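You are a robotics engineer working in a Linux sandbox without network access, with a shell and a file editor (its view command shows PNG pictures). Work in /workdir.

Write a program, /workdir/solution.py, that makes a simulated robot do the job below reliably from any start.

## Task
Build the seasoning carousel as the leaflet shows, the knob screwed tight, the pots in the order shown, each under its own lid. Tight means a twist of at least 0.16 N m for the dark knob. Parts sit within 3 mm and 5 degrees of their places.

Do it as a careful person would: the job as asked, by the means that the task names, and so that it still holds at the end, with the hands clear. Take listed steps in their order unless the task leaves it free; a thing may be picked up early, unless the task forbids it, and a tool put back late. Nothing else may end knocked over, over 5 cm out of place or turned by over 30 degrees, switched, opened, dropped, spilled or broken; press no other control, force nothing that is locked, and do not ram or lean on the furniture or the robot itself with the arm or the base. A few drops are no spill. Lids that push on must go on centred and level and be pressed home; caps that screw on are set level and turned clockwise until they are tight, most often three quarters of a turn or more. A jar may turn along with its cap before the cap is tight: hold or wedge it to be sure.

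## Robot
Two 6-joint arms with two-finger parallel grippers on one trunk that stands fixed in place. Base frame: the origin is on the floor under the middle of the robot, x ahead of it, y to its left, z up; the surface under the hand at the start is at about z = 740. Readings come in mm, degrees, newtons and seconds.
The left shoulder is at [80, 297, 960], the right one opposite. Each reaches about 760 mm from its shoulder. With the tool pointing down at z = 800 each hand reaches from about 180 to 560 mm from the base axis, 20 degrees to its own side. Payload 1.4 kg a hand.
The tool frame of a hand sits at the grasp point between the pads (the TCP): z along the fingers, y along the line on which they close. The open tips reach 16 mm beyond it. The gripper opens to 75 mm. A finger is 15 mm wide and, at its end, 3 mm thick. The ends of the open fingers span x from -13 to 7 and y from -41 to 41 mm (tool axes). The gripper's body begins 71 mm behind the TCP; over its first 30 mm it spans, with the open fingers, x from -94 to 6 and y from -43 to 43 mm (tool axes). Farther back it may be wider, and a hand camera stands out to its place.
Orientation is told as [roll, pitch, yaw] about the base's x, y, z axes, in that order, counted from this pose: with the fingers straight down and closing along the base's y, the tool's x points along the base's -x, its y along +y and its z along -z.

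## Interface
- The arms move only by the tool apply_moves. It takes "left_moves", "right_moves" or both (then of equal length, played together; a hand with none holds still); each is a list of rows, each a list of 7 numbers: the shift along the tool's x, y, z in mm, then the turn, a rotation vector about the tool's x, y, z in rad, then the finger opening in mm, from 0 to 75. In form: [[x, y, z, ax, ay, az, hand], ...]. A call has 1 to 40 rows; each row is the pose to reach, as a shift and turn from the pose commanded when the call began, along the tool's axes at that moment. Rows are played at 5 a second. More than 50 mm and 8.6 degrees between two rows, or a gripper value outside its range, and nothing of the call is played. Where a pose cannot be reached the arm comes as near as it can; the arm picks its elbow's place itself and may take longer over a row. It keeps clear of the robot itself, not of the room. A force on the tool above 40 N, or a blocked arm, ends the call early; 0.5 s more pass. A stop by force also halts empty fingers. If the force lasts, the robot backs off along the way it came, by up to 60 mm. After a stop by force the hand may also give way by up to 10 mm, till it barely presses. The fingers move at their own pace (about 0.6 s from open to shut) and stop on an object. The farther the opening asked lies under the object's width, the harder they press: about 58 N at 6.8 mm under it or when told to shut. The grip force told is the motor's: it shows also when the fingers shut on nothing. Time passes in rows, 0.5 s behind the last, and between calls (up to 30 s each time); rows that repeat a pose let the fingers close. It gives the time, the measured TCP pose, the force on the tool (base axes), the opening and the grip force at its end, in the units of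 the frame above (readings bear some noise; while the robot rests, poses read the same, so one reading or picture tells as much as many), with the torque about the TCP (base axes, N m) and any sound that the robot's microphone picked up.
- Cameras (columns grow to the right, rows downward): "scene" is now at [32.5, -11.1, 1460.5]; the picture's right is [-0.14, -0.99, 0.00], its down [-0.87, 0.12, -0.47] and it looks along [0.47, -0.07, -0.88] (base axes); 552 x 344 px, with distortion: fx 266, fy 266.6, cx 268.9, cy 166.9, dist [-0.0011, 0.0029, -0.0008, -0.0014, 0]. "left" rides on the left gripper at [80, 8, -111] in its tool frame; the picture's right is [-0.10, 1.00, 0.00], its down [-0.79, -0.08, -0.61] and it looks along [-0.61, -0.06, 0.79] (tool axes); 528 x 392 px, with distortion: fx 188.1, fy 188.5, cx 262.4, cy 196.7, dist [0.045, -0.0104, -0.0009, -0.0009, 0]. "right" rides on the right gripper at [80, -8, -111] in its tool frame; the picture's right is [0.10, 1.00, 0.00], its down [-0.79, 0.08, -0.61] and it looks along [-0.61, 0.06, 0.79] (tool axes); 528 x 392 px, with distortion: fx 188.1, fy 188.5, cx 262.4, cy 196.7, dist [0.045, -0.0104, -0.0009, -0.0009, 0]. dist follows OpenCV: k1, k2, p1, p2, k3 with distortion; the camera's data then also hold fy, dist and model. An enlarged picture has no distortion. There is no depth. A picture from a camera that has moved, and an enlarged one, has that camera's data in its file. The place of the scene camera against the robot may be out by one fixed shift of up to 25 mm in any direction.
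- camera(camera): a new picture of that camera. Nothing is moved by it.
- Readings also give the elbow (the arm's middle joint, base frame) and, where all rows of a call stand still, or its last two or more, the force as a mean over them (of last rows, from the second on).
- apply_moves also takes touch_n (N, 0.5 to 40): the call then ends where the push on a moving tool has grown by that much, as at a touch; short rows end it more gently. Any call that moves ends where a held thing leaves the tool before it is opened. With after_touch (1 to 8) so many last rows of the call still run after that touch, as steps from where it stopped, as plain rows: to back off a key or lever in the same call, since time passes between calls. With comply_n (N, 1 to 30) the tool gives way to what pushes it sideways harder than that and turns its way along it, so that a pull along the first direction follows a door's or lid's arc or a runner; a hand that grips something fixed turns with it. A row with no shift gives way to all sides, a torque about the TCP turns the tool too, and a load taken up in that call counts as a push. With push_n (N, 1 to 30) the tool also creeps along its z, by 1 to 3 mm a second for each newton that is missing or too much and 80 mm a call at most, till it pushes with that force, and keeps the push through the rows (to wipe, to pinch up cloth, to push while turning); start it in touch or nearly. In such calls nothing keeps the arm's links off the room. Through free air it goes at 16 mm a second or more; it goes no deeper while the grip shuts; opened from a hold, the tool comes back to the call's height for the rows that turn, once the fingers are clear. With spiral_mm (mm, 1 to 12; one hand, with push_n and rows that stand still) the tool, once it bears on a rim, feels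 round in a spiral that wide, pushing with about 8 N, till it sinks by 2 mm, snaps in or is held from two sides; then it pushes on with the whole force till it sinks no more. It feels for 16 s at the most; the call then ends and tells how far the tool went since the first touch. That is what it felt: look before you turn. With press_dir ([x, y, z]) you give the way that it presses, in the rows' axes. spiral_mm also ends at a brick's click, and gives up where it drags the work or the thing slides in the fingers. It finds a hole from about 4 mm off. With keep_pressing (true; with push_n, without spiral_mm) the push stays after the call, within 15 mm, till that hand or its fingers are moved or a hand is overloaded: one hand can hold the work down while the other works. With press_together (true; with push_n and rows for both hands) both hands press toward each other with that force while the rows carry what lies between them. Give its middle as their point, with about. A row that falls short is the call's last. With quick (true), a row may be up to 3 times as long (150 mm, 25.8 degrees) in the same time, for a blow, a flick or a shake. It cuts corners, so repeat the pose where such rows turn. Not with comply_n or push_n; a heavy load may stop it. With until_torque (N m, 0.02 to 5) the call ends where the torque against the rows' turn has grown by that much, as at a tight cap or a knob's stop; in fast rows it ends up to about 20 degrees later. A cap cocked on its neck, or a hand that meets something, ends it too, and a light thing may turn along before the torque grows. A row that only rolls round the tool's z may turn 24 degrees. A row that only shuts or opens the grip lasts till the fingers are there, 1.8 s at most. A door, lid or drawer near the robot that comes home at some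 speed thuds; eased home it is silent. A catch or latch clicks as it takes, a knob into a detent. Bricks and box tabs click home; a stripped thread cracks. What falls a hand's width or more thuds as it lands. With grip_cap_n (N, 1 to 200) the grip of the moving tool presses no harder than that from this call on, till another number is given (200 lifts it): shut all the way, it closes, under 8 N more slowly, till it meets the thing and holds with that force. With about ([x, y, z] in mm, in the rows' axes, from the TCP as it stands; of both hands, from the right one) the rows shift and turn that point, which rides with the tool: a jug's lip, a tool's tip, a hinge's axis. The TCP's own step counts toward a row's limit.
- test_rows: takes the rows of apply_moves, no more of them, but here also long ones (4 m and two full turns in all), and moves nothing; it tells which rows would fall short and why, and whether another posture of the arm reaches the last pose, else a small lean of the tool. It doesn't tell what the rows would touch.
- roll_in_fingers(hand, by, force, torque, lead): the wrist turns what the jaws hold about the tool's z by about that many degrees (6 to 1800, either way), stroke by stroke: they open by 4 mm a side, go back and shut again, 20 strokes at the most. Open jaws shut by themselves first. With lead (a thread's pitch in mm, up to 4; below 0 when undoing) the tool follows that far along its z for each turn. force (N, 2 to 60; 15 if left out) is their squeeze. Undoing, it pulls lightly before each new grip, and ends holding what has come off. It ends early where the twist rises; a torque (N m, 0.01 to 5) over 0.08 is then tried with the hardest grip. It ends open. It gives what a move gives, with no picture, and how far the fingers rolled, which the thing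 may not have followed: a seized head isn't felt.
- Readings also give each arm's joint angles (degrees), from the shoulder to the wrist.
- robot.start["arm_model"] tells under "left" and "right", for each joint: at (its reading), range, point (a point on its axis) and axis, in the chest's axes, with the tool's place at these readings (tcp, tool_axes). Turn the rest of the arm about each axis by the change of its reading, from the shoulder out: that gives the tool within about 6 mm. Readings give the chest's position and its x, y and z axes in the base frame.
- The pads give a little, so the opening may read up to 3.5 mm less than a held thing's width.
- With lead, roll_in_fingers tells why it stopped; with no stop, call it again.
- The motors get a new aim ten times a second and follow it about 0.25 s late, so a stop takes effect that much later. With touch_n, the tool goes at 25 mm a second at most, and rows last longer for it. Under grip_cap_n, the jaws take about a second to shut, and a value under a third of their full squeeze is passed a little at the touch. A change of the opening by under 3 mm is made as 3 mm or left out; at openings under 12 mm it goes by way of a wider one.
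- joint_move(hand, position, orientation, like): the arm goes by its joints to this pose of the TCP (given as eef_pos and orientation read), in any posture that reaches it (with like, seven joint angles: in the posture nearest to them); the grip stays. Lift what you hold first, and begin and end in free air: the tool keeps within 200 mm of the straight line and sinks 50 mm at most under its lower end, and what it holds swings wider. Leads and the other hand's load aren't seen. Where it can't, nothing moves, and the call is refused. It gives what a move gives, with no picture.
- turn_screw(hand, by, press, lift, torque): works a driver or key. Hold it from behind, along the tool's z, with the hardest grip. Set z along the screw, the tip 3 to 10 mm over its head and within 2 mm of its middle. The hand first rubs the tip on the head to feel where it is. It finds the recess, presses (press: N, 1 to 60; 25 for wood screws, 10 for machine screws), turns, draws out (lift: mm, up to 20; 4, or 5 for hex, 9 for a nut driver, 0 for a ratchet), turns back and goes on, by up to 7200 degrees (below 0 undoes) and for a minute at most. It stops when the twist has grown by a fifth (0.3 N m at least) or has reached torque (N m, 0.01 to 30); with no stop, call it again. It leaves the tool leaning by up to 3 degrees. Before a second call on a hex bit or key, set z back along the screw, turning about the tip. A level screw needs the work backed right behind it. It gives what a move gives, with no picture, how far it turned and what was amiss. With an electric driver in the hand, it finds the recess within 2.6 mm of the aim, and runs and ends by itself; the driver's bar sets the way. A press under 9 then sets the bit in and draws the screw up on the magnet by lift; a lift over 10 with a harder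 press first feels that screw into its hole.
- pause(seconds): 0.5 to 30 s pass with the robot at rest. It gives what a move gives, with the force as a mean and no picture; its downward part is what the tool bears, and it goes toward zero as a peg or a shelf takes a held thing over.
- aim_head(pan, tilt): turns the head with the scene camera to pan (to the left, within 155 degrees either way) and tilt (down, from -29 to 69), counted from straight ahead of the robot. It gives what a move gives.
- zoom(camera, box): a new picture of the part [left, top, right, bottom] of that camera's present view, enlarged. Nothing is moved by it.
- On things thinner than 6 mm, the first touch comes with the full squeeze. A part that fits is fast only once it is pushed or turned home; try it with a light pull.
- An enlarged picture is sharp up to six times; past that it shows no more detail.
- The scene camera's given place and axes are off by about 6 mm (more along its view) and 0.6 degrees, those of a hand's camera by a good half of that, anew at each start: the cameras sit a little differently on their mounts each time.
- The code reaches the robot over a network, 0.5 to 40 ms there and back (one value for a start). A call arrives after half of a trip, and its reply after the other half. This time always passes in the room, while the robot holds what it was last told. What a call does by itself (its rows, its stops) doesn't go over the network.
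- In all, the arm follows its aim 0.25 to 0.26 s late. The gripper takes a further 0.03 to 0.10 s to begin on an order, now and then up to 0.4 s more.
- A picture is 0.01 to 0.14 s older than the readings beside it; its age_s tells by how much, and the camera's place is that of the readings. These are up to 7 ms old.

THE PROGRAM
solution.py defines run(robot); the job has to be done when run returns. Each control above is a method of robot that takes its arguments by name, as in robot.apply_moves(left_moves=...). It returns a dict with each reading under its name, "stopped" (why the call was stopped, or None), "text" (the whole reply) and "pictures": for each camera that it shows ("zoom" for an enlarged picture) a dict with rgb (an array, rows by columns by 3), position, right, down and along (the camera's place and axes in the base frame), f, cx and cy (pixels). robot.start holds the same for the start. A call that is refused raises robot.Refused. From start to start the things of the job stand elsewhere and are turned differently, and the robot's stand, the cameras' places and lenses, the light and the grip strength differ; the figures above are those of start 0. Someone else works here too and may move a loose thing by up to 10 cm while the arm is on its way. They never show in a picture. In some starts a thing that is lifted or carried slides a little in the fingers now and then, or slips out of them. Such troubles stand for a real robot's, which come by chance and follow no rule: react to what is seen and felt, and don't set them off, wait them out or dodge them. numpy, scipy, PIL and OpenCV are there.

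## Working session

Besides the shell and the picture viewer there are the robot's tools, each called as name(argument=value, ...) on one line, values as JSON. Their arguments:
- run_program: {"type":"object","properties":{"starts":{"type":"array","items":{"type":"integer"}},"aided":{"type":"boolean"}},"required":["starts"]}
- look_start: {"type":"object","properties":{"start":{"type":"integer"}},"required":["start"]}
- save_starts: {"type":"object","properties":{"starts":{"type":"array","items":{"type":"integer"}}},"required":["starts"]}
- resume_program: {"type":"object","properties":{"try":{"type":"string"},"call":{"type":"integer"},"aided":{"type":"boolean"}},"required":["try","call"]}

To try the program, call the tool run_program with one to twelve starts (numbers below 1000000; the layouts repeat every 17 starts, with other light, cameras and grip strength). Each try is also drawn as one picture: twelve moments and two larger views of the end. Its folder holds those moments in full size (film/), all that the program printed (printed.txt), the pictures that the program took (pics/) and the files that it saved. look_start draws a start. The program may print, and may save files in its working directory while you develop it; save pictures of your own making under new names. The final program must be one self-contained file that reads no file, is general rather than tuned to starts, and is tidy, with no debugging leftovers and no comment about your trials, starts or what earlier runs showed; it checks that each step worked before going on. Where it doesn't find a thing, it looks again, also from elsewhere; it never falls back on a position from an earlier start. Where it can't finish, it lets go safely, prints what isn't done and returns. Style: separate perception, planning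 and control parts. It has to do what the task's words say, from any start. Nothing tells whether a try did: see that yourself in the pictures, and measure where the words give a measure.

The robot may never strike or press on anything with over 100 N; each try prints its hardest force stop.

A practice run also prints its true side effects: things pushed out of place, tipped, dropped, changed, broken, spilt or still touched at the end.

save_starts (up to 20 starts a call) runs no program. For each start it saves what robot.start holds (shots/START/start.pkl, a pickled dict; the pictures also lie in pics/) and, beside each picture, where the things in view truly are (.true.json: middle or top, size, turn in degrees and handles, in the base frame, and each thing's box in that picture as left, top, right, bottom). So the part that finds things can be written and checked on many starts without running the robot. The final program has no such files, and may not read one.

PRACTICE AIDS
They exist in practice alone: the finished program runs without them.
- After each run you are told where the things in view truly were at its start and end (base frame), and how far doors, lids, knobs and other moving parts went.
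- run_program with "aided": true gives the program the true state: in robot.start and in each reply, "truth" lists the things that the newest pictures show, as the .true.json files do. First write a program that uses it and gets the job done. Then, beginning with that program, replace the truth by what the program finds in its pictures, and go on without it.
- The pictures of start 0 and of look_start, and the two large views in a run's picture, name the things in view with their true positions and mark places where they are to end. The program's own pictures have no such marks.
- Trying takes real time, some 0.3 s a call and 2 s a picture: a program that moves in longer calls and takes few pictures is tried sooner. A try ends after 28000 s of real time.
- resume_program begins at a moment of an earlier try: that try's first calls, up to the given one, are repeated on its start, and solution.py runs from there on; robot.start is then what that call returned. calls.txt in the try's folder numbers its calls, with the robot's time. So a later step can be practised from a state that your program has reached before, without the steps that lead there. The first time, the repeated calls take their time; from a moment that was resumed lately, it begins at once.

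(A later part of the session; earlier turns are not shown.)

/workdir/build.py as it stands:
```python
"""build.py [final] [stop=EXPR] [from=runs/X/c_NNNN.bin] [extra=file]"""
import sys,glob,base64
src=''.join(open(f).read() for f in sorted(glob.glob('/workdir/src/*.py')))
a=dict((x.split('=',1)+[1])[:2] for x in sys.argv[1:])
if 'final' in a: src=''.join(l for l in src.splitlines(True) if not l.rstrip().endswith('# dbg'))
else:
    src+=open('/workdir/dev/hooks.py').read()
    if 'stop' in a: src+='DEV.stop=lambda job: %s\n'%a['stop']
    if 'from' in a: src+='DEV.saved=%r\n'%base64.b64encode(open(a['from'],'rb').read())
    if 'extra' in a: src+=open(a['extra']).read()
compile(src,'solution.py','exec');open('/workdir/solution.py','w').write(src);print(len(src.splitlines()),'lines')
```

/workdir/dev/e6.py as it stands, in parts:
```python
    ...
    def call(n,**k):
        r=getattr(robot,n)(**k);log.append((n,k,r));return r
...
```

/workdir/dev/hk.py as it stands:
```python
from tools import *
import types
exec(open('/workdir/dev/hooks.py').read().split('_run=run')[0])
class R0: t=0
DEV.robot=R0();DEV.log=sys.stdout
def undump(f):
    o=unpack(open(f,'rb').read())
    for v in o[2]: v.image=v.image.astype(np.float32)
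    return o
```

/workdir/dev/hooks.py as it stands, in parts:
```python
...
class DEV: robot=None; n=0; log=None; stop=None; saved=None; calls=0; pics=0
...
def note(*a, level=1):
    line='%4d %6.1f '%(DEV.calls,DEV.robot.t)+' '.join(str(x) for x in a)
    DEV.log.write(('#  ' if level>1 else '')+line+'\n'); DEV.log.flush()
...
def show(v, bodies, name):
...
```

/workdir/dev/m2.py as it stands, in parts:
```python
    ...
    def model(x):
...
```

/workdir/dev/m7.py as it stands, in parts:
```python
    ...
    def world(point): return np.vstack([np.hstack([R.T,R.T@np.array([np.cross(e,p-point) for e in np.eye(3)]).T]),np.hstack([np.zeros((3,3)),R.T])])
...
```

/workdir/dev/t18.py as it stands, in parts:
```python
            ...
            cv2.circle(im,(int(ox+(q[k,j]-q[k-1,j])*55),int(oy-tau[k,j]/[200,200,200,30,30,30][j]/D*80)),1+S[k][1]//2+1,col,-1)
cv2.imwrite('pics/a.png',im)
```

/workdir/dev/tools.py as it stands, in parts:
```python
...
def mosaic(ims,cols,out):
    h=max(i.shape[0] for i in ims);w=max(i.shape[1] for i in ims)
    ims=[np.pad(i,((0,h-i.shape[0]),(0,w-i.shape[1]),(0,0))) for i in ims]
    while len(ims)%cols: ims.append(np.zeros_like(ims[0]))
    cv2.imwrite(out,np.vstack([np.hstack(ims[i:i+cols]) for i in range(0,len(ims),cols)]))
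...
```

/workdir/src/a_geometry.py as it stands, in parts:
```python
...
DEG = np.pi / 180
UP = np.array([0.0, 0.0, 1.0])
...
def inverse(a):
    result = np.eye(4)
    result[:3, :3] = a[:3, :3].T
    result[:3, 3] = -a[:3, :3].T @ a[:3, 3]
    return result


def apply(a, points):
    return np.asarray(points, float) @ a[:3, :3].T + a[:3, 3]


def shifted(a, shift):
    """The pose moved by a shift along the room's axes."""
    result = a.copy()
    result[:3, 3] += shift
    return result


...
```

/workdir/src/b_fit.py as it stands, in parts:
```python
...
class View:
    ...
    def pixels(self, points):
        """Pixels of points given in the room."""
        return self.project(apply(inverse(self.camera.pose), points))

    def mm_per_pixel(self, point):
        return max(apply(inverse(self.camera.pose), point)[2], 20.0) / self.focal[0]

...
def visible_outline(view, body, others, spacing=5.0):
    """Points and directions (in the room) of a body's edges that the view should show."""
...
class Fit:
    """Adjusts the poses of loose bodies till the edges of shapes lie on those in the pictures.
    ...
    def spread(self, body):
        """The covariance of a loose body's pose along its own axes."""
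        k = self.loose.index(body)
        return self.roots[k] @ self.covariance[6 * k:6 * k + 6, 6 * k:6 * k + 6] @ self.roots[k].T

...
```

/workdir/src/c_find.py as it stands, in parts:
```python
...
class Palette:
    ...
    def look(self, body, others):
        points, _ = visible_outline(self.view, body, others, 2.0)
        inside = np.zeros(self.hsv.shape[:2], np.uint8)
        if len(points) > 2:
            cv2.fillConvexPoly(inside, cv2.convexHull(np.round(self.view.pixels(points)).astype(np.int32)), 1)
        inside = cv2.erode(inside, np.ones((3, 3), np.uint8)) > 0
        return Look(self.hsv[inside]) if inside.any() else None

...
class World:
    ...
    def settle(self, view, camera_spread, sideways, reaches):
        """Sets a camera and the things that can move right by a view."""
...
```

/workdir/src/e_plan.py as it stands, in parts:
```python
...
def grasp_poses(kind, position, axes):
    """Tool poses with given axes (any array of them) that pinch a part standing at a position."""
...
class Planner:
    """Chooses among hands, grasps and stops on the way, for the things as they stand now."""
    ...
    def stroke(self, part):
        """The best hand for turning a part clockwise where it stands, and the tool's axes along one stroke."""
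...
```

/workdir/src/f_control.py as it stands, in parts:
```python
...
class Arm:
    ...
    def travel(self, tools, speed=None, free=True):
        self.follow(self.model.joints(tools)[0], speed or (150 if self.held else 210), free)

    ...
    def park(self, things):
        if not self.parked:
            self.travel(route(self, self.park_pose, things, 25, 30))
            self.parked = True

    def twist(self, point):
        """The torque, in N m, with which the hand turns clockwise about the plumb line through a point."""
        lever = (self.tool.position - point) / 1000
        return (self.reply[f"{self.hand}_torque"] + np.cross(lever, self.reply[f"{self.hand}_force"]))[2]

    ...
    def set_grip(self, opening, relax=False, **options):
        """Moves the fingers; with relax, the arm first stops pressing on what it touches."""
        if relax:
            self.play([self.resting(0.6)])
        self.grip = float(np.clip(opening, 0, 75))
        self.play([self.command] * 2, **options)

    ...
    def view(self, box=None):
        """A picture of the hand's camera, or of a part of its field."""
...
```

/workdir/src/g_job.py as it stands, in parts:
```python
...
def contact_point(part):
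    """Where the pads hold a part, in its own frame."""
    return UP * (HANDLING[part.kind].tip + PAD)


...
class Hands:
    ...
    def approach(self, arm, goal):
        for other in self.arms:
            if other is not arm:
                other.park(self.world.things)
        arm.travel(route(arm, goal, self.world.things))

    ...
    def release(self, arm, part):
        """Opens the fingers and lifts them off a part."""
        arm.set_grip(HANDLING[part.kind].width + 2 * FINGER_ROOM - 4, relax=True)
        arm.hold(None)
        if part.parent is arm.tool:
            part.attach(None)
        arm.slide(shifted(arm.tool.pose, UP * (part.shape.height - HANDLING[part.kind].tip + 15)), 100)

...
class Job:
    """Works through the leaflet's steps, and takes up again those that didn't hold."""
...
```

```bash
cd /workdir; grep -v '^#' runs/018_start17/log.txt | grep -v verify | cut -c1-200 | head -90
```

```text
 308  420.9 MOVE knob left cost 0.0 20/18 -30/18 [562.67 431.05 740.  ] -> [504.65  42.14 813.67]
 311  430.5 look 0.80 80 |  0.00 [-0.2   0.58 -0.33 -0.01 -0.01 -0.09] | knob 0.83 [ 0.45 -1.13  0.    0.   -0.    0.  ]
 313  432.3 look 0.80 93 |  0.00 [ 0.01  0.38 -0.19 -0.02 -0.   -0.05] | knob 0.85 [ 0.01 -0.03  0.   -0.   -0.    0.  ]
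 318  439.0 grasp off [ 0.06 -0.55  2.03]
 319  440.1 width 29.0 50.2
 321  444.3 look 0.79 460 |  0.00 [-0.21  0.65 -0.08 -0.04  0.02 -0.07] | knob 0.83 [ 0.29  1.02  2.01  0.7  -1.37  0.08]
 321  444.3 align 24 [ 0.91 -0.78  0.69] tilt 1.4
 325  449.1 look 0.79 450 |  0.00 [ 0.06 -1.64  0.31  0.08  0.05  0.17] | knob 0.78 [ 0.12 -1.73 -0.09 -0.08  0.17 -0.18]
 325  449.1 align 5 [-0.46 -0.12 -2.73] tilt 1.3
 326  450.9 lower to 4.0: 1.0 [-1.86 -0.78] [-3.3, 3.1, 1.6]
 327  452.2 lower to -3.5: 1.7 [-0.66  0.93] [9.0, -5.4, 0.6]
 332  455.6 look 0.81 1088 |  0.00 [-0.14 -1.58  0.44 -0.01  0.05  0.17] | knob 0.89 [-0.04 -1.06  1.15 -0.56 -0.27 -0.  ]
 332  455.6 seated knob [-0.95 -0.74  1.06] tilt 0.6
 332  455.6 SCREW left 30/27 -90/27
 334  459.0 look 0.77 436 |  0.00 [-0.49  1.13 -0.04 -0.04  0.16 -0.04] | knob 0.75 [ 0.   0.  -0.3  0.   0.   0. ]
 336  465.4 stroke 0 twist 0.09 z 9.0 [-1.52  0.3  -1.34] 42.9 0.0 F [-8.6, 2.7, -0.9] M [0.05, -0.06, 0.06] lead [-0.21  1.09 -1.03  0.76 -0.37 -0.26] []
 338  471.3 look 0.78 449 |  0.00 [-0.3   0.86 -0.14  0.05  0.06 -0.01] | knob 0.85 [-0.    0.    0.11  0.    0.    0.  ]
 341  479.1 stroke 1 twist 0.13 z 9.1 [ 0.1   0.73 -0.95] 29.4 15.4 F [-8.0, 2.9, -0.7] M [0.09, -0.13, 0.09] lead [-0.21  1.07 -0.89  0.99 -0.82 -0.33] []
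 346  493.1 stroke 2 twist 0.11 z 9.1 [ 0.05  1.03 -0.46] 29.4 15.5 F [-8.4, 3.6, 0.1] M [0.08, -0.11, 0.07] lead [-0.26  1.32 -1.47  1.26 -0.81 -0.87] []
 351  507.1 stroke 3 twist 0.09 z 9.1 [ 0.46 -0.45 -0.47] 29.4 15.4 F [-0.1, -1.5, 1.1] M [0.08, -0.15, 0.09] lead [-0.34  0.49  0.01  0.25 -0.68 -0.31] []
 355  515.0 look 0.75 431 |  0.00 [-0.33  0.67 -0.49  0.32  0.06  0.1 ] | knob 0.76 [ 0.    0.   -1.12  0.    0.    0.  ]
 359  524.2 stroke 4 twist 0.08 z 8.0 [0.22 0.33 0.95] 29.4 14.6 F [-7.7, 2.7, 0.0] M [0.02, -0.15, 0.05] lead [-0.25  0.91 -0.24  0.26 -0.83 -0.65] []
 364  538.5 stroke 5 twist 0.06 z 8.0 [ 0.13 -0.59 -0.34] 29.4 16.1 F [-6.6, 2.5, 0.4] M [0.06, 0.01, 0.04] lead [-0.36  1.18 -1.23  1.32 -0.71 -0.98] []
 369  552.5 stroke 6 twist 0.08 z 8.0 [ 0.11 -0.5  -0.74] 29.4 16.5 F [-6.6, 2.3, 0.1] M [-0.04, -0.09, 0.06] lead [-0.35  1.06 -1.17  1.33 -0.8  -0.87] []
 374  566.5 stroke 7 twist 0.13 z 8.0 [ 0.17  0.77 -0.02] 29.4 15.0 F [-6.0, 0.8, -0.1] M [0.07, -0.06, 0.1] lead [-0.22  0.96 -0.83  0.8  -0.56 -0.73] []
 378  574.3 look 0.78 448 |  0.00 [-0.17  0.6  -0.16 -0.04  0.04 -0.04] | knob 0.81 [ 0.    0.   -1.71  0.    0.    0.  ]
 380  580.7 stroke 8 twist 0.06 z 6.3 [ 0.08 -0.62  2.03] 29.4 15.5 F [-6.7, 2.4, 0.0] M [0.05, -0.13, 0.04] lead [-0.29  1.07 -0.56  0.61 -0.31 -0.74] []
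 385  594.8 stroke 9 twist 0.12 z 6.3 [ 0.33 -0.18 -0.59] 29.4 16.1 F [-8.8, 2.5, -0.3] M [0.02, -0.23, 0.08] lead [-0.26  0.59 -0.23  0.38 -0.41 -0.38] []
 390  608.8 stroke 10 twist 0.09 z 6.3 [ 0.08  0.76 -0.3 ] 29.4 15.8 F [-4.3, 1.3, 0.5] M [0.02, -0.16, 0.07] lead [-0.31  1.02 -0.75  0.68 -0.61 -0.64] []
 395  623.3 stroke 11 twist 0.09 z 6.3 [ 0.18 -1.49 -1.19] 29.4 15.8 F [-9.0, 2.1, -0.1] M [0.07, -0.21, 0.07] lead [-0.36  0.75 -0.85  1.14 -0.19 -0.69] []
 399  631.0 look 0.76 428 |  0.00 [-0.16  0.32  0.08 -0.01  0.03 -0.06] | knob 0.84 [ 0.    0.   -1.64  0.    0.    0.  ]
 402  638.9 stroke 12 twist 0.15 z 4.6 [ 0.13  0.4  -0.88] 29.4 16.2 F [-10.6, 3.0, -0.8] M [-0.03, -0.23, 0.1] lead [-0.26  0.48  0.1   0.12 -0.7  -0.33] []
 407  653.0 stroke 13 twist 0.08 z 4.6 [ 0.04 -0.51 -0.88] 29.4 15.1 F [-6.7, 1.9, 0.9] M [0.03, -0.24, 0.06] lead [-0.31  0.73 -0.26  0.53 -0.61 -0.38] []
 412  667.0 stroke 14 twist 0.08 z 4.6 [ 0.19 -0.02 -1.37] 29.4 15.2 F [-8.6, 3.4, -1.0] M [0.0, -0.1, 0.05] lead [-0.29  0.82 -0.88  1.06 -0.63 -0.51] []
 417  681.2 stroke 15 twist 0.15 z 4.6 [-0.07 -0.25 -0.46] 29.4 15.3 F [-9.8, 1.8, 0.7] M [0.04, -0.32, 0.11] lead [-0.34  0.55 -0.13  0.32 -0.7  -0.45] []
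 421  689.0 look 0.77 435 |  0.00 [-0.14  0.3  -0.02 -0.02  0.04 -0.03] | knob 0.84 [ 0.   -0.   -1.75  0.    0.    0.  ]
 423  695.6 stroke 16 twist 0.06 z 2.9 [ 0.1  -0.68  1.81] 29.4 15.4 F [-4.7, 0.3, 0.6] M [-0.03, -0.04, 0.04] lead [-0.34  0.96 -0.62  0.72 -0.57 -0.67] []
 428  709.6 stroke 17 twist 0.08 z 2.9 [ 0.3  -0.83  0.23] 29.4 15.4 F [-4.7, 0.4, 0.5] M [0.07, 0.04, 0.06] lead [-0.2   0.8  -0.86  1.09 -0.39 -0.83] []
 436  727.1 stroke 18 twist 0.23 z 2.9 [ 0.08 -0.05  0.75] 29.0 14.2 F [-9.3, 1.8, 0.7] M [0.06, -0.18, 0.19] lead [-0.19  1.05 -0.64  1.   -0.34 -1.09] []
 442  742.5 stroke 19 twist 0.28 z 2.9 [-0.02  0.6  -0.98] 29.4 16.5 F [-7.5, 2.3, -0.3] M [0.04, -0.17, 0.25] lead [-0.14  0.59 -0.06  0.62 -0.73 -1.57] []
 446  750.1 look 0.78 438 |  0.00 [-0.06  0.36 -0.11 -0.02  0.01 -0.03] | knob 0.88 [-0.    0.   -1.26  0.    0.    0.  ]
 448  756.7 stroke 20 twist 0.21 z 1.6 [ 0.09  0.95 -0.4 ] 29.4 16.0 F [-8.6, 1.9, 0.5] M [0.01, -0.1, 0.17] lead [-0.1   0.6  -0.14  0.62 -0.56 -1.65] []
 453  770.8 stroke 21 twist 0.25 z 1.6 [-0.23  1.52  0.12] 29.4 15.4 F [-8.0, 2.0, 0.7] M [0.04, -0.07, 0.21] lead [-0.03  0.94 -0.77  0.93 -0.7  -1.52] []
 458  784.8 stroke 22 twist 0.25 z 1.6 [-0.11  0.01  0.51] 29.4 15.3 F [-8.2, 1.5, 0.2] M [0.02, -0.17, 0.22] lead [-0.19  0.89 -0.56  0.95 -0.39 -1.52] []
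 463  799.0 stroke 23 twist 0.25 z 1.6 [-0.02  0.16 -0.31] 29.4 15.5 F [-8.6, 2.5, 0.0] M [0.02, -0.05, 0.21] lead [-0.2   0.93 -0.55  1.07 -0.64 -1.39] []
 467  806.9 look 0.76 430 |  0.00 [-0.13  0.36 -0.29 -0.02 -0.02 -0.02] | knob 0.81 [ 0.    0.   -0.16  0.    0.    0.  ]
 471  815.9 stroke 24 twist 0.23 z 1.5 [ 0.31 -0.31 -1.72] 29.4 15.2 F [-7.4, 2.0, 0.2] M [0.04, -0.04, 0.2] lead [-0.28  0.95 -1.02  1.67 -0.57 -1.64] []
 476  830.0 stroke 25 twist 0.31 z 1.5 [-0.22  1.38 -0.01] 29.4 15.9 F [-7.8, 1.9, -0.4] M [0.04, -0.08, 0.27] lead [-0.11  1.15 -1.09  1.24 -0.75 -1.68] []
 481  844.0 stroke 26 twist 0.21 z 1.5 [ 0.15 -0.14 -1.96] 29.4 14.7 F [-8.4, 1.8, 0.2] M [0.06, -0.05, 0.18] lead [-0.28  0.52 -0.16  0.83 -0.75 -1.31] []
 486  858.2 stroke 27 twist 0.27 z 1.5 [-0.38  2.68 -1.36] 29.4 15.1 F [-8.4, 3.1, -0.4] M [0.02, -0.18, 0.22] lead [-0.17  0.32  0.14  0.07 -1.07 -1.31] []
 490  866.4 look 0.77 429 |  0.00 [-0.21  0.16 -0.04  0.01 -0.02 -0.04] | knob 0.81 [-0.   -0.    0.02  0.    0.    0.  ]
 492  873.0 stroke 28 twist 0.28 z 1.5 [-0.36  2.64  1.28] 29.4 15.2 F [-7.8, 1.8, -0.9] M [0.03, -0.03, 0.23] lead [ 0.    0.97 -0.54  0.5  -0.67 -1.73] []
 497  887.4 stroke 29 twist 0.25 z 1.5 [-0.05 -0.04  0.56] 29.4 16.1 F [-8.8, 2.0, 0.0] M [0.02, -0.05, 0.21] lead [-0.25  0.89 -0.53  0.83 -0.58 -1.49] []
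 502  901.5 stroke 30 twist 0.18 z 1.5 [-0.06 -0.37 -2.57] 29.4 15.5 F [-4.3, 0.1, -0.4] M [0.03, 0.11, 0.16] lead [-0.31  0.64 -0.49  1.1  -0.65 -1.22] []
 507  915.5 stroke 31 twist 0.37 z 1.5 [-0.16  2.54 -1.37] 29.4 15.5 F [-12.7, 4.3, 1.0] M [0.07, -0.12, 0.29] lead [-0.14  0.63 -0.33  0.48 -0.92 -1.68] []
 511  923.6 look 0.76 426 |  0.00 [-0.19  0.25 -0.19 -0.   -0.03 -0.02] | knob 0.83 [ 0.    0.   -0.08  0.    0.    0.  ]
 513  930.3 stroke 32 twist 0.23 z 1.4 [-0.03 -0.43 -0.17] 29.4 15.6 F [-7.5, 1.5, -0.3] M [0.04, -0.1, 0.2] lead [-0.29  0.69 -0.45  0.81 -0.71 -1.43] []
 518  944.1 stroke 33 twist 0.38 z 1.4 [0.07 1.39 0.73] 29.4 15.5 F [-13.7, 4.2, -0.4] M [0.08, -0.16, 0.31] lead [-0.19  0.83 -0.33  0.65 -1.09 -1.8 ] []
 523  958.6 stroke 34 twist 0.36 z 1.4 [-0.04  0.07 -0.36] 29.4 15.9 F [-11.8, 3.0, -2.1] M [0.01, -0.14, 0.31] lead [-0.26  0.65 -0.6   0.93 -0.82 -1.47] []
 530  963.6 look 0.76 972 |  0.00 [-1.18 -0.76  0.88  0.23 -0.07  0.04] | knob 0.68 [-0.    0.    0.74  0.    0.    0.  ]
 530  963.6 knob z 2.1 2
 541  970.0 survey, lost ['green lid']
 541  970.0 survey, missing []
 541  970.0 MOVE green pot right cost 0.7 40/39 40/39 [ 346.15 -331.31  740.  ] -> [552.2   87.96 777.48]
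 543  978.6 look 0.76 420 |  0.00 [ 0.12  0.34 -1.72  0.13 -0.03  0.24] | green pot 0.87 [-0.36  0.62  0.    0.   -0.   -0.  ]
 545  980.5 look 0.74 396 |  0.00 [-0.11 -0.1  -0.62  0.01 -0.05  0.05] | green pot 0.83 [ 0.18  0.21  0.    0.   -0.    0.  ]
 548  985.2 grasp off [-0.86  0.88 -0.57]
 549  986.3 width 44.9 54.1
 551  991.5 look 0.86 517 |  0.00 [-0.96 -0.92 -0.54  0.06  0.1   0.03] | green pot 0.94 [ 0.5  -1.11  1.26 -0.43  0.23 -0.06] | platter 0.83 [ 0.41  0.35  0.05 -0.06 -0.03  0.01]
 551  991.5 align 24 [-0.58 -2.88 -3.26] tilt 0.8
 555  996.1 look 0.85 552 |  0.00 [ 0.23 -0.21  0.83  0.04  0.04 -0.07] | green pot 0.92 [ 0.54  0.17 -0.63  0.13 -0.22  0.03] | platter 0.82 [ 0.   -0.3  -0.01 -0.03 -0.01  0.24]
 555  996.1 align 5 [ 0.05 -0.76 -4.53] tilt 0.6
 556  997.9 lower to -3.5: 1.6 [1.63 1.47] [0.8, 0.1, 2.2]
 561 1002.1 look 0.83 962 |  0.00 [ 0.51 -0.44 -0.01  0.09  0.07  0.07] | green pot 0.83 [-0.64  0.13 -0.19  0.61  0.63 -0.13] | platter 0.78 [-0.34  0.   -0.1   0.04 -0.03 -0.13]
 561 1002.1 seated green pot [-0.4   0.26 -0.15] tilt 0.9
 561 1002.1 MOVE red pot right cost 0.3 0/33 40/33 [ 680.23 -313.08  740.  ] -> [550.06  -5.21 777.56]
 563 1006.6 look 0.81 76 |  0.00 [-1.2   0.35 -1.27 -0.01 -0.03 -0.02] | red pot 0.81 [-1.11 -0.39 -0.   -0.   -0.   -0.  ]
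 566 1009.4 look 0.87 84 |  0.00 [ 0.27 -0.57 -0.38  0.03  0.02  0.04] | red pot 0.87 [ 1.86  0.57  0.    0.   -0.   -0.  ]
 571 1016.3 grasp off [-1.13 -0.43 -0.63]
 572 1017.4 width 44.9 52.2
 574 1021.2 look 0.80 479 |  0.00 [-0.37 -1.46 -0.52  0.24 -0.02  0.16] | red pot 0.91 [ 1.21 -1.75  0.6  -0.34  0.34 -0.27] | platter 0.77 [ 0.22 -0.04 -0.14 -0.01  0.06 -0.19]
 574 1021.2 align 24 [ 0.58  1.45 -0.21] tilt 0.4
 578 1025.6 look 0.82 468 |  0.00 [-0.25  0.26 -0.35 -0.05 -0.05 -0.06] | red pot 0.87 [ 0.8   0.26  0.01 -0.04  0.06  0.07] | platter 0.77 [-0.06  0.09  0.03 -0.01  0.05  0.08]
 578 1025.6 align 5 [-0.4   0.1  -4.17] tilt 0.3
 579 1027.4 lower to -3.5: -1.2 [-0.71  0.74] [-2.3, -2.1, 3.2]
 584 1030.7 look 0.83 1183 |  0.00 [ 0.87 -0.07  0.45  0.08  0.06  0.02] | red pot 0.80 [-3.27 -0.85  0.47 -0.59 -0.03 -2.19] | platter 0.81 [ 0.11  0.04 -0.05  0.04 -0.   -2.19]
 584 1030.7 seated red pot [-0.27 -1.04  0.55] tilt 0.6
 584 1030.7 MOVE blue pot right cost 0.1 -10/24 40/24 [ 413.98 -403.95  740.  ] -> [461.1   92.08 777.15]
 586 1035.3 look 0.79 155 |  0.00 [-0.5   0.42 -0.28 -0.08  0.02  0.05] | blue pot 0.81 [-0.34 -0.29 -0.   -0.   -0.    0.  ]
 588 1037.0 look 0.82 152 |  0.00 [-0.64  0.44 -0.07 -0.05 -0.    0.02] | blue pot 0.80 [ 0.08 -0.14 -0.   -0.   -0.    0.  ]
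```

View /workdir/runs/018_start17/film.png

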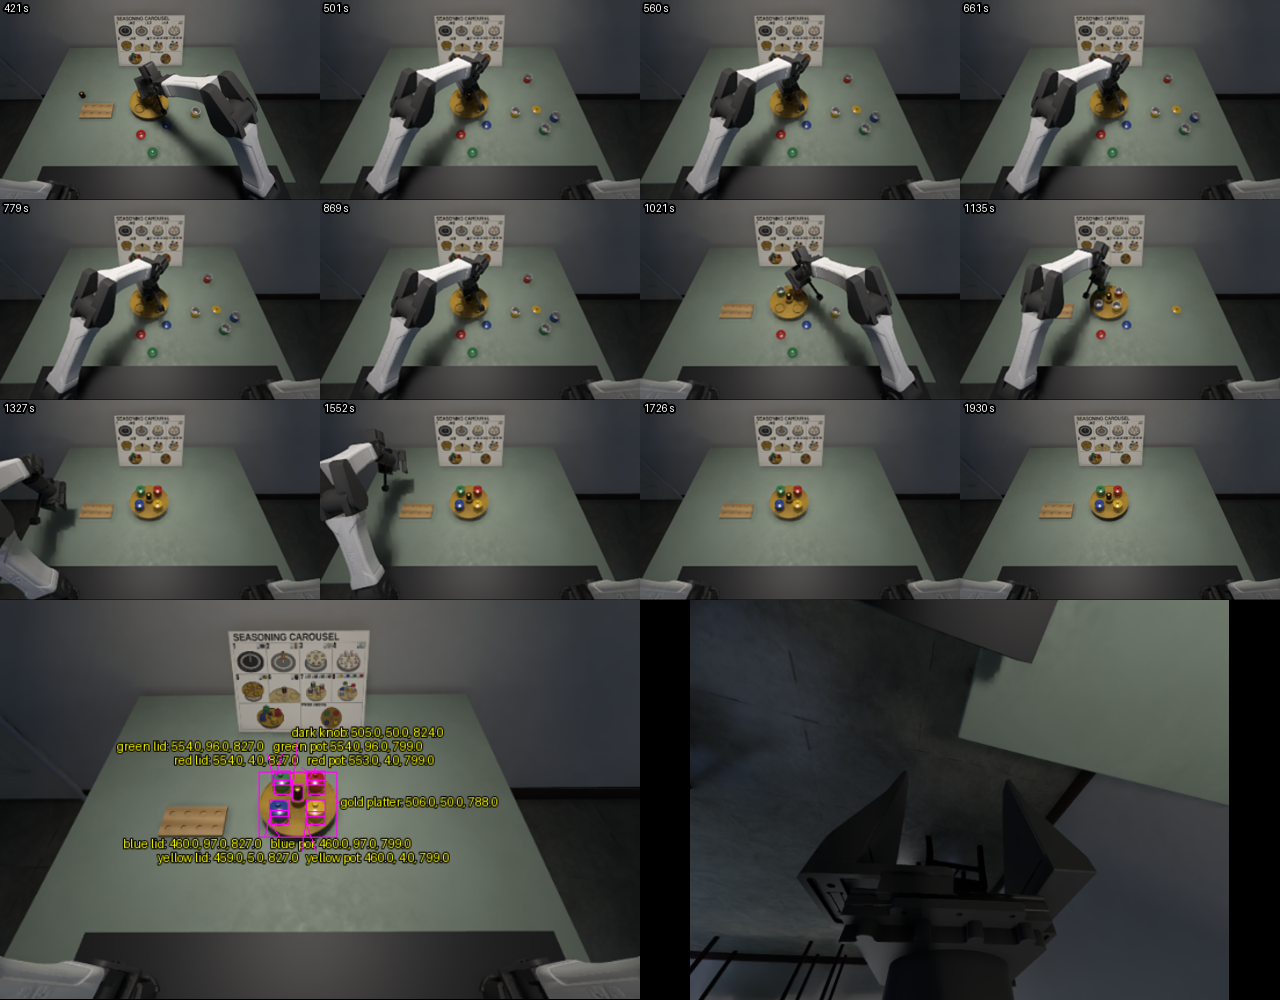

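```bash
cd /workdir && grep -v '^#' runs/018_start17/log.txt | grep -v 'look ' | cut -c1-170 | sed -n '64,150p'
```

```text
 584 1030.7 MOVE blue pot right cost 0.1 -10/24 40/24 [ 413.98 -403.95  740.  ] -> [461.1   92.08 777.15]
 591 1041.2 grasp off [-0.18  0.67 -1.06]
 592 1042.3 width 44.9 50.8
 594 1047.7 align 24 [ 2.09 -4.22 -5.45] tilt 0.2
 598 1051.7 align 13 [-0.87 -0.14 -2.59] tilt 0.6
 602 1056.2 align 5 [2.13 2.36 3.38] tilt 1.0
 604 1058.0 align 5 [-0.17  0.18 -0.04] tilt 0.5
 605 1059.8 lower to -3.5: -0.4 [1.38 2.19] [0.8, -0.6, 2.3]
 610 1064.1 seated blue pot [ 0.59 -0.    0.22] tilt 0.8
 610 1064.1 MOVE yellow pot right cost 0.0 20/15 40/15 [ 440.91 -201.81  740.  ] -> [455.1   -0.44 777.27]
 616 1073.2 grasp off [-0.48  0.07 -0.26]
 617 1074.3 width 44.9 53.8
 619 1077.3 align 24 [-0.65 -0.8   0.02] tilt 0.1
 623 1082.0 align 5 [-1.31 -0.92 -2.61] tilt 1.1
 627 1086.5 align 5 [0.69 0.43 3.36] tilt 0.5
 628 1088.4 lower to -3.5: 0.3 [1.22 0.96] [0.3, 0.6, 3.8]
 633 1091.8 seated yellow pot [ 0.48 -0.89  1.76] tilt 1.0
 644 1097.7 verify green pot 91 0.90 (np.True_, 'yellow', np.float64(0.38), np.float32(0.71))
 644 1097.7 verify red pot 93 0.90 (np.True_, 'red', np.float64(0.39), np.float32(0.79))
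 644 1097.7 verify blue pot 99 0.91 (np.True_, 'blue', np.float64(0.18), np.float32(0.75))
 644 1097.7 verify yellow pot 99 0.92 (np.True_, 'yellow', np.float64(0.37), np.float32(0.92))
 644 1097.7 verify red pot 93 0.90 (np.True_, 'red', np.float64(0.39), np.float32(0.79))
 644 1097.7 verify yellow pot 99 0.92 (np.True_, 'yellow', np.float64(0.37), np.float32(0.92))
 644 1097.7 verify green pot 91 0.90 (np.True_, 'yellow', np.float64(0.38), np.float32(0.71))
 644 1097.7 verify blue pot 99 0.91 (np.True_, 'blue', np.float64(0.18), np.float32(0.75))
 644 1097.7 survey, lost []
 644 1097.7 survey, missing []
 644 1097.7 MOVE green lid left cost 1.1 -90/24 -20/24 [240.27  20.55 740.  ] -> [555.17  85.39 811.28]
 650 1111.8 grasp off [-0.49 -0.43 -0.43]
 651 1112.9 width 13.5 44.5
 653 1117.0 align 24 [ 2.19  0.9  -1.95] tilt 0.5
 657 1121.6 align 5 [0.24 1.12 0.29] tilt 0.7
 659 1123.2 align 5 [0.47 1.12 0.24] tilt 1.0
 661 1124.9 align 5 [0.49 0.6  0.33] tilt 1.3
 662 1127.0 lower to -3.5: 8.2 [ 9.87 -5.86] [1.7, -1.4, 4.7]
 664 1128.5 align 24 [3.5  1.11 3.6 ] tilt 0.4
 668 1133.3 align 5 [ 0.49  0.11 -3.5 ] tilt 1.0
 669 1135.2 lower to -3.5: 1.5 [ 2.87 -2.09] [-1.0, 0.2, 2.6]
 674 1138.6 seated green lid [0.2  0.43 2.21] tilt 0.5
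 674 1138.6 MOVE red lid right cost 0.1 60/27 30/27 [326.89  79.18 740.  ] -> [545.34  -9.48 811.61]
 683 1158.4 grasp off [-0.13  0.35 -2.14]
 684 1159.5 width 13.5 44.3
 686 1162.9 align 24 [0.09 3.64 2.  ] tilt 0.4
 690 1167.6 align 5 [-1.83 -3.32 -1.48] tilt 0.5
 694 1171.9 align 5 [-0.75  0.39  0.92] tilt 0.6
 695 1174.0 lower to -3.5: 2.3 [4.99 4.01] [2.9, 2.6, 5.9]
 700 1178.2 seated red lid [1.42 0.76 1.85] tilt 0.6
 700 1178.2 MOVE blue lid left cost 0.0 -40/15 -20/15 [377.45 -49.   740.  ] -> [457.61  86.94 811.31]
 708 1196.6 grasp off [-1.18  0.6  -0.85]
 709 1197.8 width 13.5 49.8
 711 1200.5 align 24 [-0.29 -0.37  3.3 ] tilt 1.2
 715 1205.1 align 5 [ 0.76  0.02 -0.46] tilt 0.3
 716 1207.2 lower to -3.5: 7.8 [ 8.07 -3.55] [1.2, -1.6, 6.9]
 718 1208.5 align 24 [ 0.42 -0.73 -1.09] tilt 0.7
 721 1211.8 align 5 [ 0.5  -0.27  0.44] tilt 1.5
 722 1213.8 lower to -3.5: 7.8 [ 6.7  -3.65] [0.1, -1.5, 5.6]
 724 1215.2 align 24 [-0.89 -1.4   1.46] tilt 0.5
 726 1217.3 align 5 [ 0.33 -0.15 -0.29] tilt 0.2
 727 1219.3 lower to -3.5: 2.2 [ 0.71 -0.45] [3.6, -2.6, 6.5]
 732 1222.7 seated blue lid [ 0.46 -0.54  1.95] tilt 0.2
 732 1222.7 MOVE yellow lid right cost 0.0 0/15 40/15 [ 467.37 -323.13  740.  ] -> [458.5   -4.26 811.74]
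 742 1240.7 grasp off [-0.61  0.17 -2.22]
 743 1241.8 width 13.5 48.0
 745 1245.6 align 24 [ 2.2  -1.16 -3.2 ] tilt 1.0
 749 1250.4 align 5 [-1.03 -0.63 -2.46] tilt 0.3
 752 1253.5 align 5 [-0.78 -0.55  0.68] tilt 0.5
 753 1255.6 lower to -3.5: 0.1 [-0.72  0.69] [5.4, 3.8, 5.9]
 758 1259.0 seated yellow lid [0.22 1.16 1.6 ] tilt 0.2
 769 1265.0 verify green lid 50 0.39 (np.True_, 'green', np.float64(0.81), np.float32(0.99))
 769 1265.0 verify red lid 50 0.31 (np.True_, 'red', np.float64(0.88), np.float32(1.2))
 769 1265.0 verify blue lid 55 0.48 (np.True_, 'blue', np.float64(0.82), np.float32(1.09))
 769 1265.0 verify yellow lid 55 0.43 (np.True_, 'yellow', np.float64(0.9), np.float32(1.5))
 769 1265.0 verify red pot 23 0.70 (np.True_, 'red', np.float64(0.92), np.float32(1.03))
 769 1265.0 verify yellow pot 29 0.72 (np.True_, 'yellow', np.float64(0.93), np.float32(1.44))
 769 1265.0 verify green pot 25 0.60 (np.True_, 'green', np.float64(0.85), np.float32(0.79))
 769 1265.0 verify blue pot 32 0.69 (np.True_, 'blue', np.float64(0.38), np.float32(0.52))
 769 1265.0 verify blue lid 55 0.48 (np.True_, 'blue', np.float64(0.82), np.float32(1.09))
 769 1265.0 survey, lost ['red lid', 'yellow lid', 'green lid']
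 769 1265.0 survey, missing ['red lid', 'yellow lid', 'green lid']
 787 1308.5 TROUBLE the green lid isn't to be seen
 801 1312.6 verify red pot 90 0.37 (np.True_, 'red', np.float64(0.92), np.float32(1.03))
 801 1312.6 verify yellow pot 103 0.35 (np.True_, 'yellow', np.float64(0.93), np.float32(1.44))
 801 1312.6 verify green pot 92 0.33 (np.True_, 'green', np.float64(0.85), np.float32(0.79))
 801 1312.6 verify blue pot 32 0.72 (np.True_, 'blue', np.float64(0.38), np.float32(0.51))
 801 1312.6 verify blue lid 55 0.48 (np.True_, 'blue', np.float64(0.82), np.float32(1.09))
 801 1312.6 survey, lost ['red pot', 'yellow pot', 'green pot', 'red lid', 'yellow lid', 'green lid']
 801 1312.6 survey, missing ['red pot', 'yellow pot', 'green pot', 'green lid']
```

```bash
cd /workdir && ls runs/018_start17/pics | sed -n '30,100p' | tr '\n' ' '; cat > dev/crop.py <<'EOF'
from hk import *
# crop.py RUN name call[:viewindex]...
run,name=sys.argv[1:3];ims=[]
for a in sys.argv[3:]:
    c,*k=a.split(':');job,arm,views,loose=undump('runs/%s/d_%04d.bin'%(run,int(c)));w=job.world
    if arm: fit=Fit(views,w.things,{arm.tool:arm.model.spread(arm.joints),**loose},reaches=(12,9,6,4,3,2,2))
    v=views[int(k[0]) if k else 0];b=[b for b in w.things if b.name==name][0]
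    mid=apply(b.pose,UP*b.shape.height/2);r=(max(b.shape.radius,b.shape.height/2)+14)/v.mm_per_pixel(mid);p=v.pixels(mid);s=200/r
    M=np.array([[s,0,200-s*p[0]],[0,s,200-s*p[1]]])
    im=cv2.warpAffine((255*(v.image/255.)**.6).astype(np.uint8)[...,::-1],M,(400,400),flags=cv2.INTER_CUBIC);ims.append(im.copy())
    for o in w.things:
        P,_=visible_outline(v,o,w.things,2.5)
        for x,y in v.pixels(P)@M[:,:2].T+M[:,2]: cv2.circle(im,(int(x*16),int(y*16)),20,(255,0,255) if o is b else (255,255,0),-1,cv2.LINE_AA,4)
    cv2.putText(im,a,(5,18),0,.6,(0,255,255),2);ims.append(im)
mosaic(ims,4,'pics/a.png')
EOF
OMP_NUM_THREADS=1 python dev/crop.py 018_start17 "blue lid" 704 715 732 732:1 769 644
```

```text
1022_right.png 1024_right.json 1024_right.png 1026_right.json 1026_right.png 1028_right.json 1028_right.png 1034_zoom.json 1034_zoom.png 1035_zoom.json 1035_zoom.png 1036_zoom.json 1036_zoom.png 1037_zoom.json 1037_zoom.png 1038_zoom.json 1038_zoom.png 1039_zoom.json 1039_zoom.png 1040_zoom.json 1040_zoom.png 1041_zoom.json 1041_zoom.png 1042_zoom.json 1042_zoom.png 1043_zoom.json 1043_zoom.png 1045_left.json 1045_left.png 1047_left.json 1047_left.png 1049_left.json 1049_left.png 1051_left.json 1051_left.png 1054_right.json 1054_right.png 1056_right.json 1056_right.png 1058_right.json 1058_right.png 1060_right.json 1060_right.png 1067_zoom.json 1067_zoom.png 1068_zoom.json 1068_zoom.png 1069_zoom.json 1069_zoom.png 1070_zoom.json 1070_zoom.png 1071_zoom.json 1071_zoom.png 1072_zoom.json 1072_zoom.png 1073_zoom.json 1073_zoom.png 1074_zoom.json 1074_zoom.png 1075_zoom.json 1075_zoom.png 1076_zoom.json 1076_zoom.png 1078_left.json 1078_left.png 1080_left.json 1080_left.png 1086_zoom.json 1086_zoom.png 1087_zoom.json 1087_zoom.png Traceback (most recent call last):
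  File "/workdir/dev/crop.py", line 5, in <module>
    c,*k=a.split(':');job,arm,views,loose=undump('runs/%s/d_%04d.bin'%(run,int(c)));w=job.world
                                          ~~~~~~^^^^^^^^^^^^^^^^^^^^^^^^^^^^^^^^^^^
  File "/workdir/dev/hk.py", line 7, in undump
    o=unpack(open(f,'rb').read())
             ~~~~^^^^^^^^
FileNotFoundError: [Errno 2] No such file or directory: 'runs/018_start17/d_0704.bin'
```

```bash
cd /workdir && grep -v '^#' runs/018_start17/log.txt | awk '$1>=700 && $1<=733' | cut -c1-210; OMP_NUM_THREADS=1 python dev/crop.py 018_start17 "blue lid" $(ls runs/018_start17 | grep '^d_070' | sed -n 3p | cut -c3-6) 715 732 732:1 758:1 644
```

```text
 700 1178.2 look 0.80 1308 |  0.00 [-0.38  0.56 -0.09  0.02  0.07 -0.01] | red lid 0.90 [ 4.22  8.29  1.88 -0.1   0.55  6.76] | red pot 0.70 [7.64 0.3  0.08 0.03 0.11 6.76] | platter 0.76 [ 0.21 -0.54  0.02 -0.
 700 1178.2 seated red lid [1.42 0.76 1.85] tilt 0.6
 700 1178.2 MOVE blue lid left cost 0.0 -40/15 -20/15 [377.45 -49.   740.  ] -> [457.61  86.94 811.31]
 703 1190.6 look 0.80 385 |  0.00 [-0.63  0.25  0.22  0.05  0.02 -0.  ] | blue lid 0.93 [ 0.15  0.43 -0.   -0.   -0.   -0.  ]
 705 1192.5 look 0.76 333 |  0.00 [-0.26  0.11 -0.32  0.05  0.06  0.02] | blue lid 0.88 [-0.43  0.18  0.   -0.   -0.   -0.  ]
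 708 1196.6 grasp off [-1.18  0.6  -0.85]
 709 1197.8 width 13.5 49.8
 711 1200.5 look 0.79 378 |  0.00 [ 0.4  -1.56  0.88  0.01  0.05  0.22] | blue lid 0.78 [-0.5  -1.32 -0.36 -0.51 -0.82 -0.21] | blue pot 0.65 [ 0.3   0.11  0.09  0.    0.01 -0.07] | platter 0.80 [-0.08  0.17  0
 711 1200.5 align 24 [-0.29 -0.37  3.3 ] tilt 1.2
 715 1205.1 look 0.84 374 |  0.00 [-0.48 -0.4  -0.4   0.05 -0.03  0.05] | blue lid 0.85 [-0.   -0.53  0.65 -0.23 -0.22 -0.06] | blue pot 0.76 [-0.09 -0.02 -0.06 -0.   -0.03  0.09] | platter 0.80 [-0.08  0.   -0
 715 1205.1 align 5 [ 0.76  0.02 -0.46] tilt 0.3
 716 1207.2 lower to -3.5: 7.8 [ 8.07 -3.55] [1.2, -1.6, 6.9]
 718 1208.5 look 0.81 385 |  0.00 [ 0.34 -0.08  0.45 -0.01  0.03  0.03] | blue lid 0.73 [ 0.03 -0.06 -0.57 -0.32 -0.44 -0.03] | blue pot 0.68 [ 1.4  -0.32  0.07  0.02 -0.02 -1.18] | platter 0.80 [ 0.06 -0.03  0
 718 1208.5 align 24 [ 0.42 -0.73 -1.09] tilt 0.7
 721 1211.8 look 0.86 391 |  0.00 [-0.33 -0.79 -0.42  0.05 -0.03  0.06] | blue lid 0.85 [-0.36 -0.76  0.61 -0.15 -0.12 -0.07] | blue pot 0.72 [ 0.15 -0.02  0.    0.02 -0.03 -0.02] | platter 0.85 [ 0.04  0.14 -0
 721 1211.8 align 5 [ 0.5  -0.27  0.44] tilt 1.5
 722 1213.8 lower to -3.5: 7.8 [ 6.7  -3.65] [0.1, -1.5, 5.6]
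 724 1215.2 look 0.85 404 |  0.00 [ 0.12 -0.77  0.43 -0.03  0.02  0.15] | blue lid 0.73 [-0.24 -0.74 -0.56 -0.19 -0.29 -0.14] | blue pot 0.85 [ 0.53 -0.12  0.14  0.03 -0.01 -0.34] | platter 0.83 [ 0.03  0.14  0
 724 1215.2 align 24 [-0.89 -1.4   1.46] tilt 0.5
 726 1217.3 look 0.84 383 |  0.00 [-0.35 -0.57 -0.39  0.06 -0.02  0.06] | blue lid 0.85 [-0.27 -0.59  0.54 -0.12 -0.05 -0.07] | blue pot 0.64 [-0.05  0.01 -0.05  0.01 -0.04  0.07] | platter 0.84 [-0.03  0.04 -0
 726 1217.3 align 5 [ 0.33 -0.15 -0.29] tilt 0.2
 727 1219.3 lower to -3.5: 2.2 [ 0.71 -0.45] [3.6, -2.6, 6.5]
 732 1222.7 look 0.82 1110 |  0.00 [ 0.68 -0.39  1.03  0.02  0.02  0.03] | blue lid 0.90 [ 0.55 -0.01  1.98 -0.05  0.2  -0.4 ] | blue pot 0.73 [ 0.51  0.4   0.03  0.01  0.16 -0.4 ] | platter 0.82 [-0.39  0.15 -
 732 1222.7 seated blue lid [ 0.46 -0.54  1.95] tilt 0.2
 732 1222.7 MOVE yellow lid right cost 0.0 0/15 40/15 [ 467.37 -323.13  740.  ] -> [458.5   -4.26 811.74]
```

View /workdir/pics/a.png

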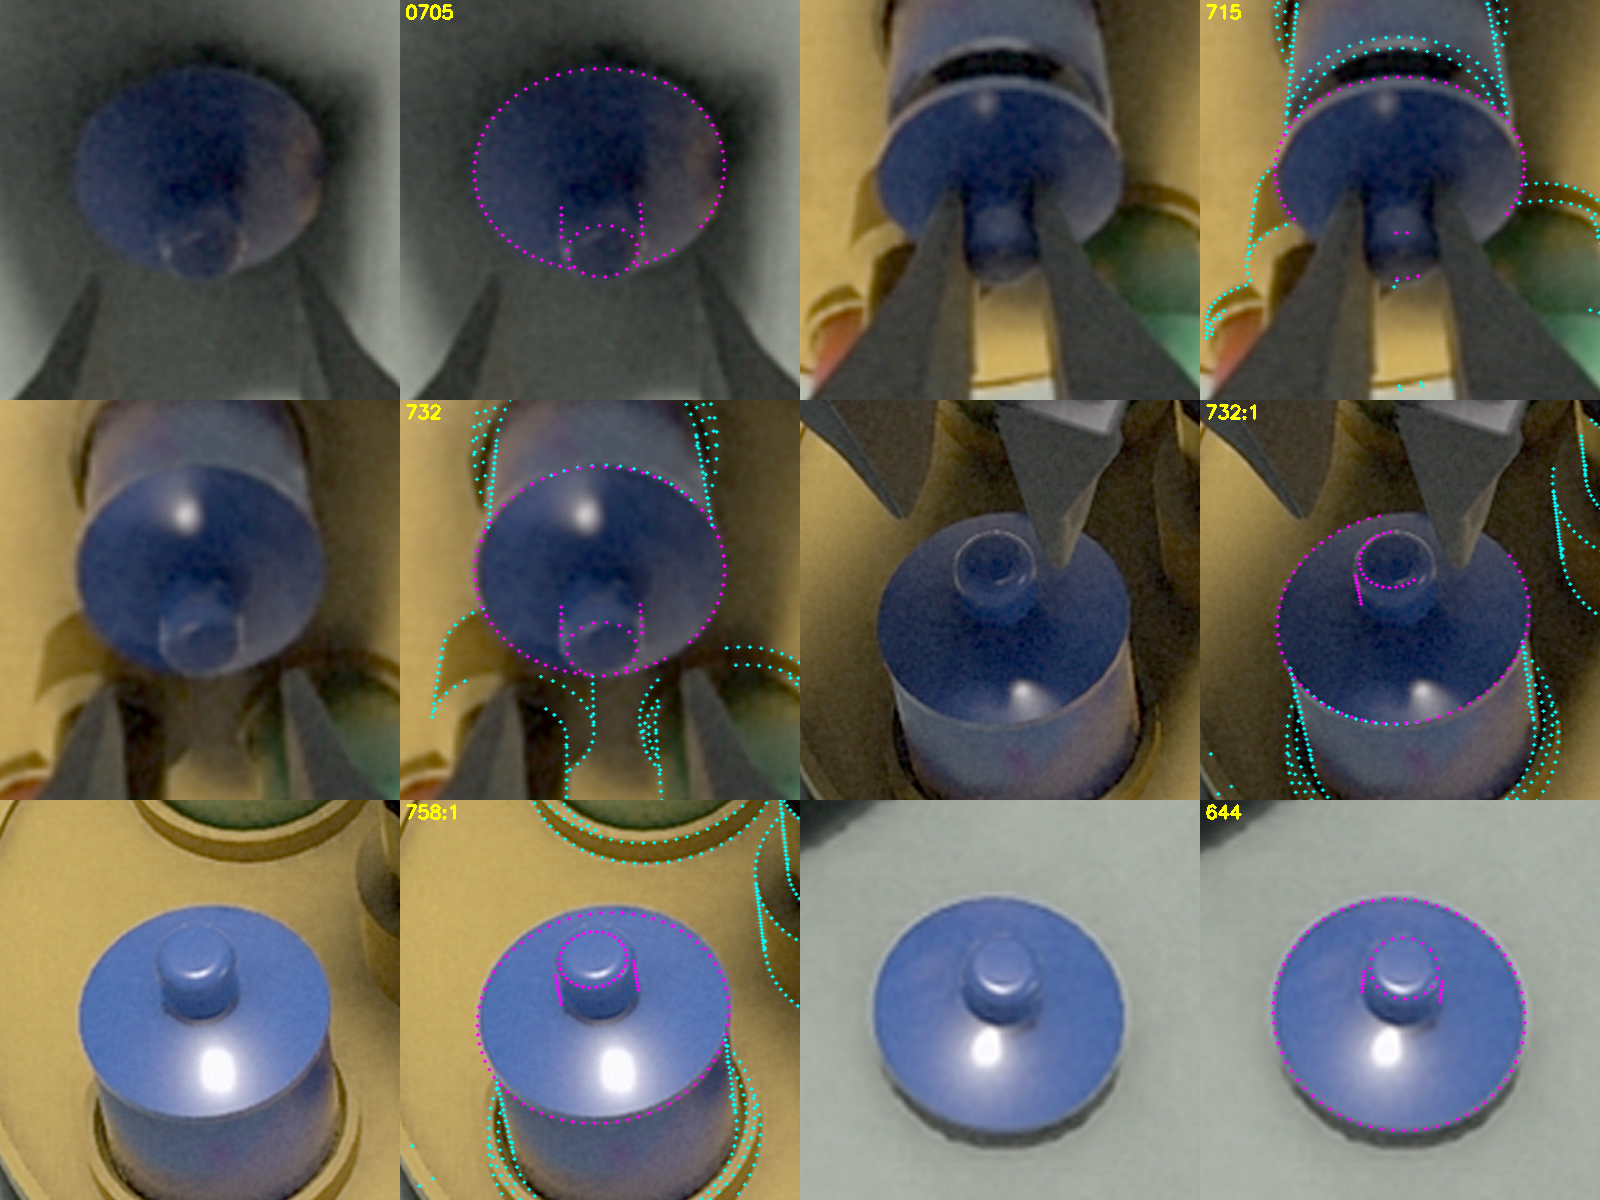

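```bash
cd /workdir && head -3 runs/018_start17/calls.txt | cut -c1-200; sed -n '305,312p;528,532p' runs/018_start17/calls.txt | cut -c1-150; wc -l runs/018_start17/calls.txt; ls runs/018_start17 | grep '^c_' | tr '\n' ' '
```

```text
1 1.7 s joint_move
2 3.2 s joint_move
3 4.2 s aim_head
305 418.5 s apply_moves
306 419.4 s apply_moves
307 420.9 s apply_moves
308 420.9 s camera
309 426.7 s apply_moves
310 430.5 s apply_moves
311 430.5 s camera
312 432.3 s apply_moves
528 963.6 s apply_moves
529 963.6 s camera
530 963.7 s zoom
531 970.0 s apply_moves
532 970.1 s zoom
1202 runs/018_start17/calls.txt
c_0308.bin c_0332.bin c_0530.bin c_0541.bin c_0561.bin c_0584.bin c_0610.bin c_0633.bin c_0644.bin c_0674.bin c_0700.bin c_0732.bin c_0758.bin c_0769.bin c_0801.bin c_0833.bin c_0865.bin c_0884.bin c_0916.bin c_0948.bin c_0980.bin c_1012.bin c_1031.bin c_1050.bin c_1082.bin c_1114.bin c_1133.bin c_1165.bin c_1197.bin 
```

```bash
cd /workdir && cat > dev/x3.py <<'EOF'
def build(job):
    knob=job.world.knob;arm,sweep=Planner(job.arms,job.world.things).stroke(knob);H=job.hands;h=arm.hand
    sweep=sweep[6:19]
    width, loose = 29, {knob: [0, 0, 1.0, 0, 0, 0]}
    def grasps(): return grasp_poses("knob", knob.position, sweep)
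    point = apply(inverse(grasps()[0]), knob.position + contact_point(knob))
    arm.grip = width + 14
    H.approach(arm, shifted(grasps()[0], UP * 35));job.eyes.look(arm,loose)
    for cap in (0,15,22,22,30,30,40,40,200,200,200,15):
        arm.settle(grasps()[0], point, 1.5)
        if cap: arm.set_grip(width - 9, grip_cap_n=cap)
        for part in (slice(0,4),slice(3,8),slice(7,13)):
            arm.travel(grasps()[part], 120, free=False)
            note('cap',cap,"twist %.2f" % arm.twist(knob.position), "z %.1f" % (knob.local[2, 3] - 65), arm.opening, arm.reply[h + "_finger_force"], "F", arm.reply[h + "_force"], "M", arm.reply[h+ "_torque"], "lead", arm.lead / DEG, [line for line in arm.reply["text"].split("\n") if "sound" in line or "hear" in line or 'crack' in line])
        arm.set_grip(width + 14, relax=True)
        arm.travel(grasps()[::-1], 240);job.eyes.look(arm,loose)
        show(arm.view([200,130,330,230]),[],'z')
    note(arm.reply['text'],list(arm.reply))
    H.release(arm,knob);arm.park(job.world.things)
Job.build=build
EOF
python build.py from=runs/018_start17/c_0530.bin extra=dev/x3.py
```

```text
2028 lines
```

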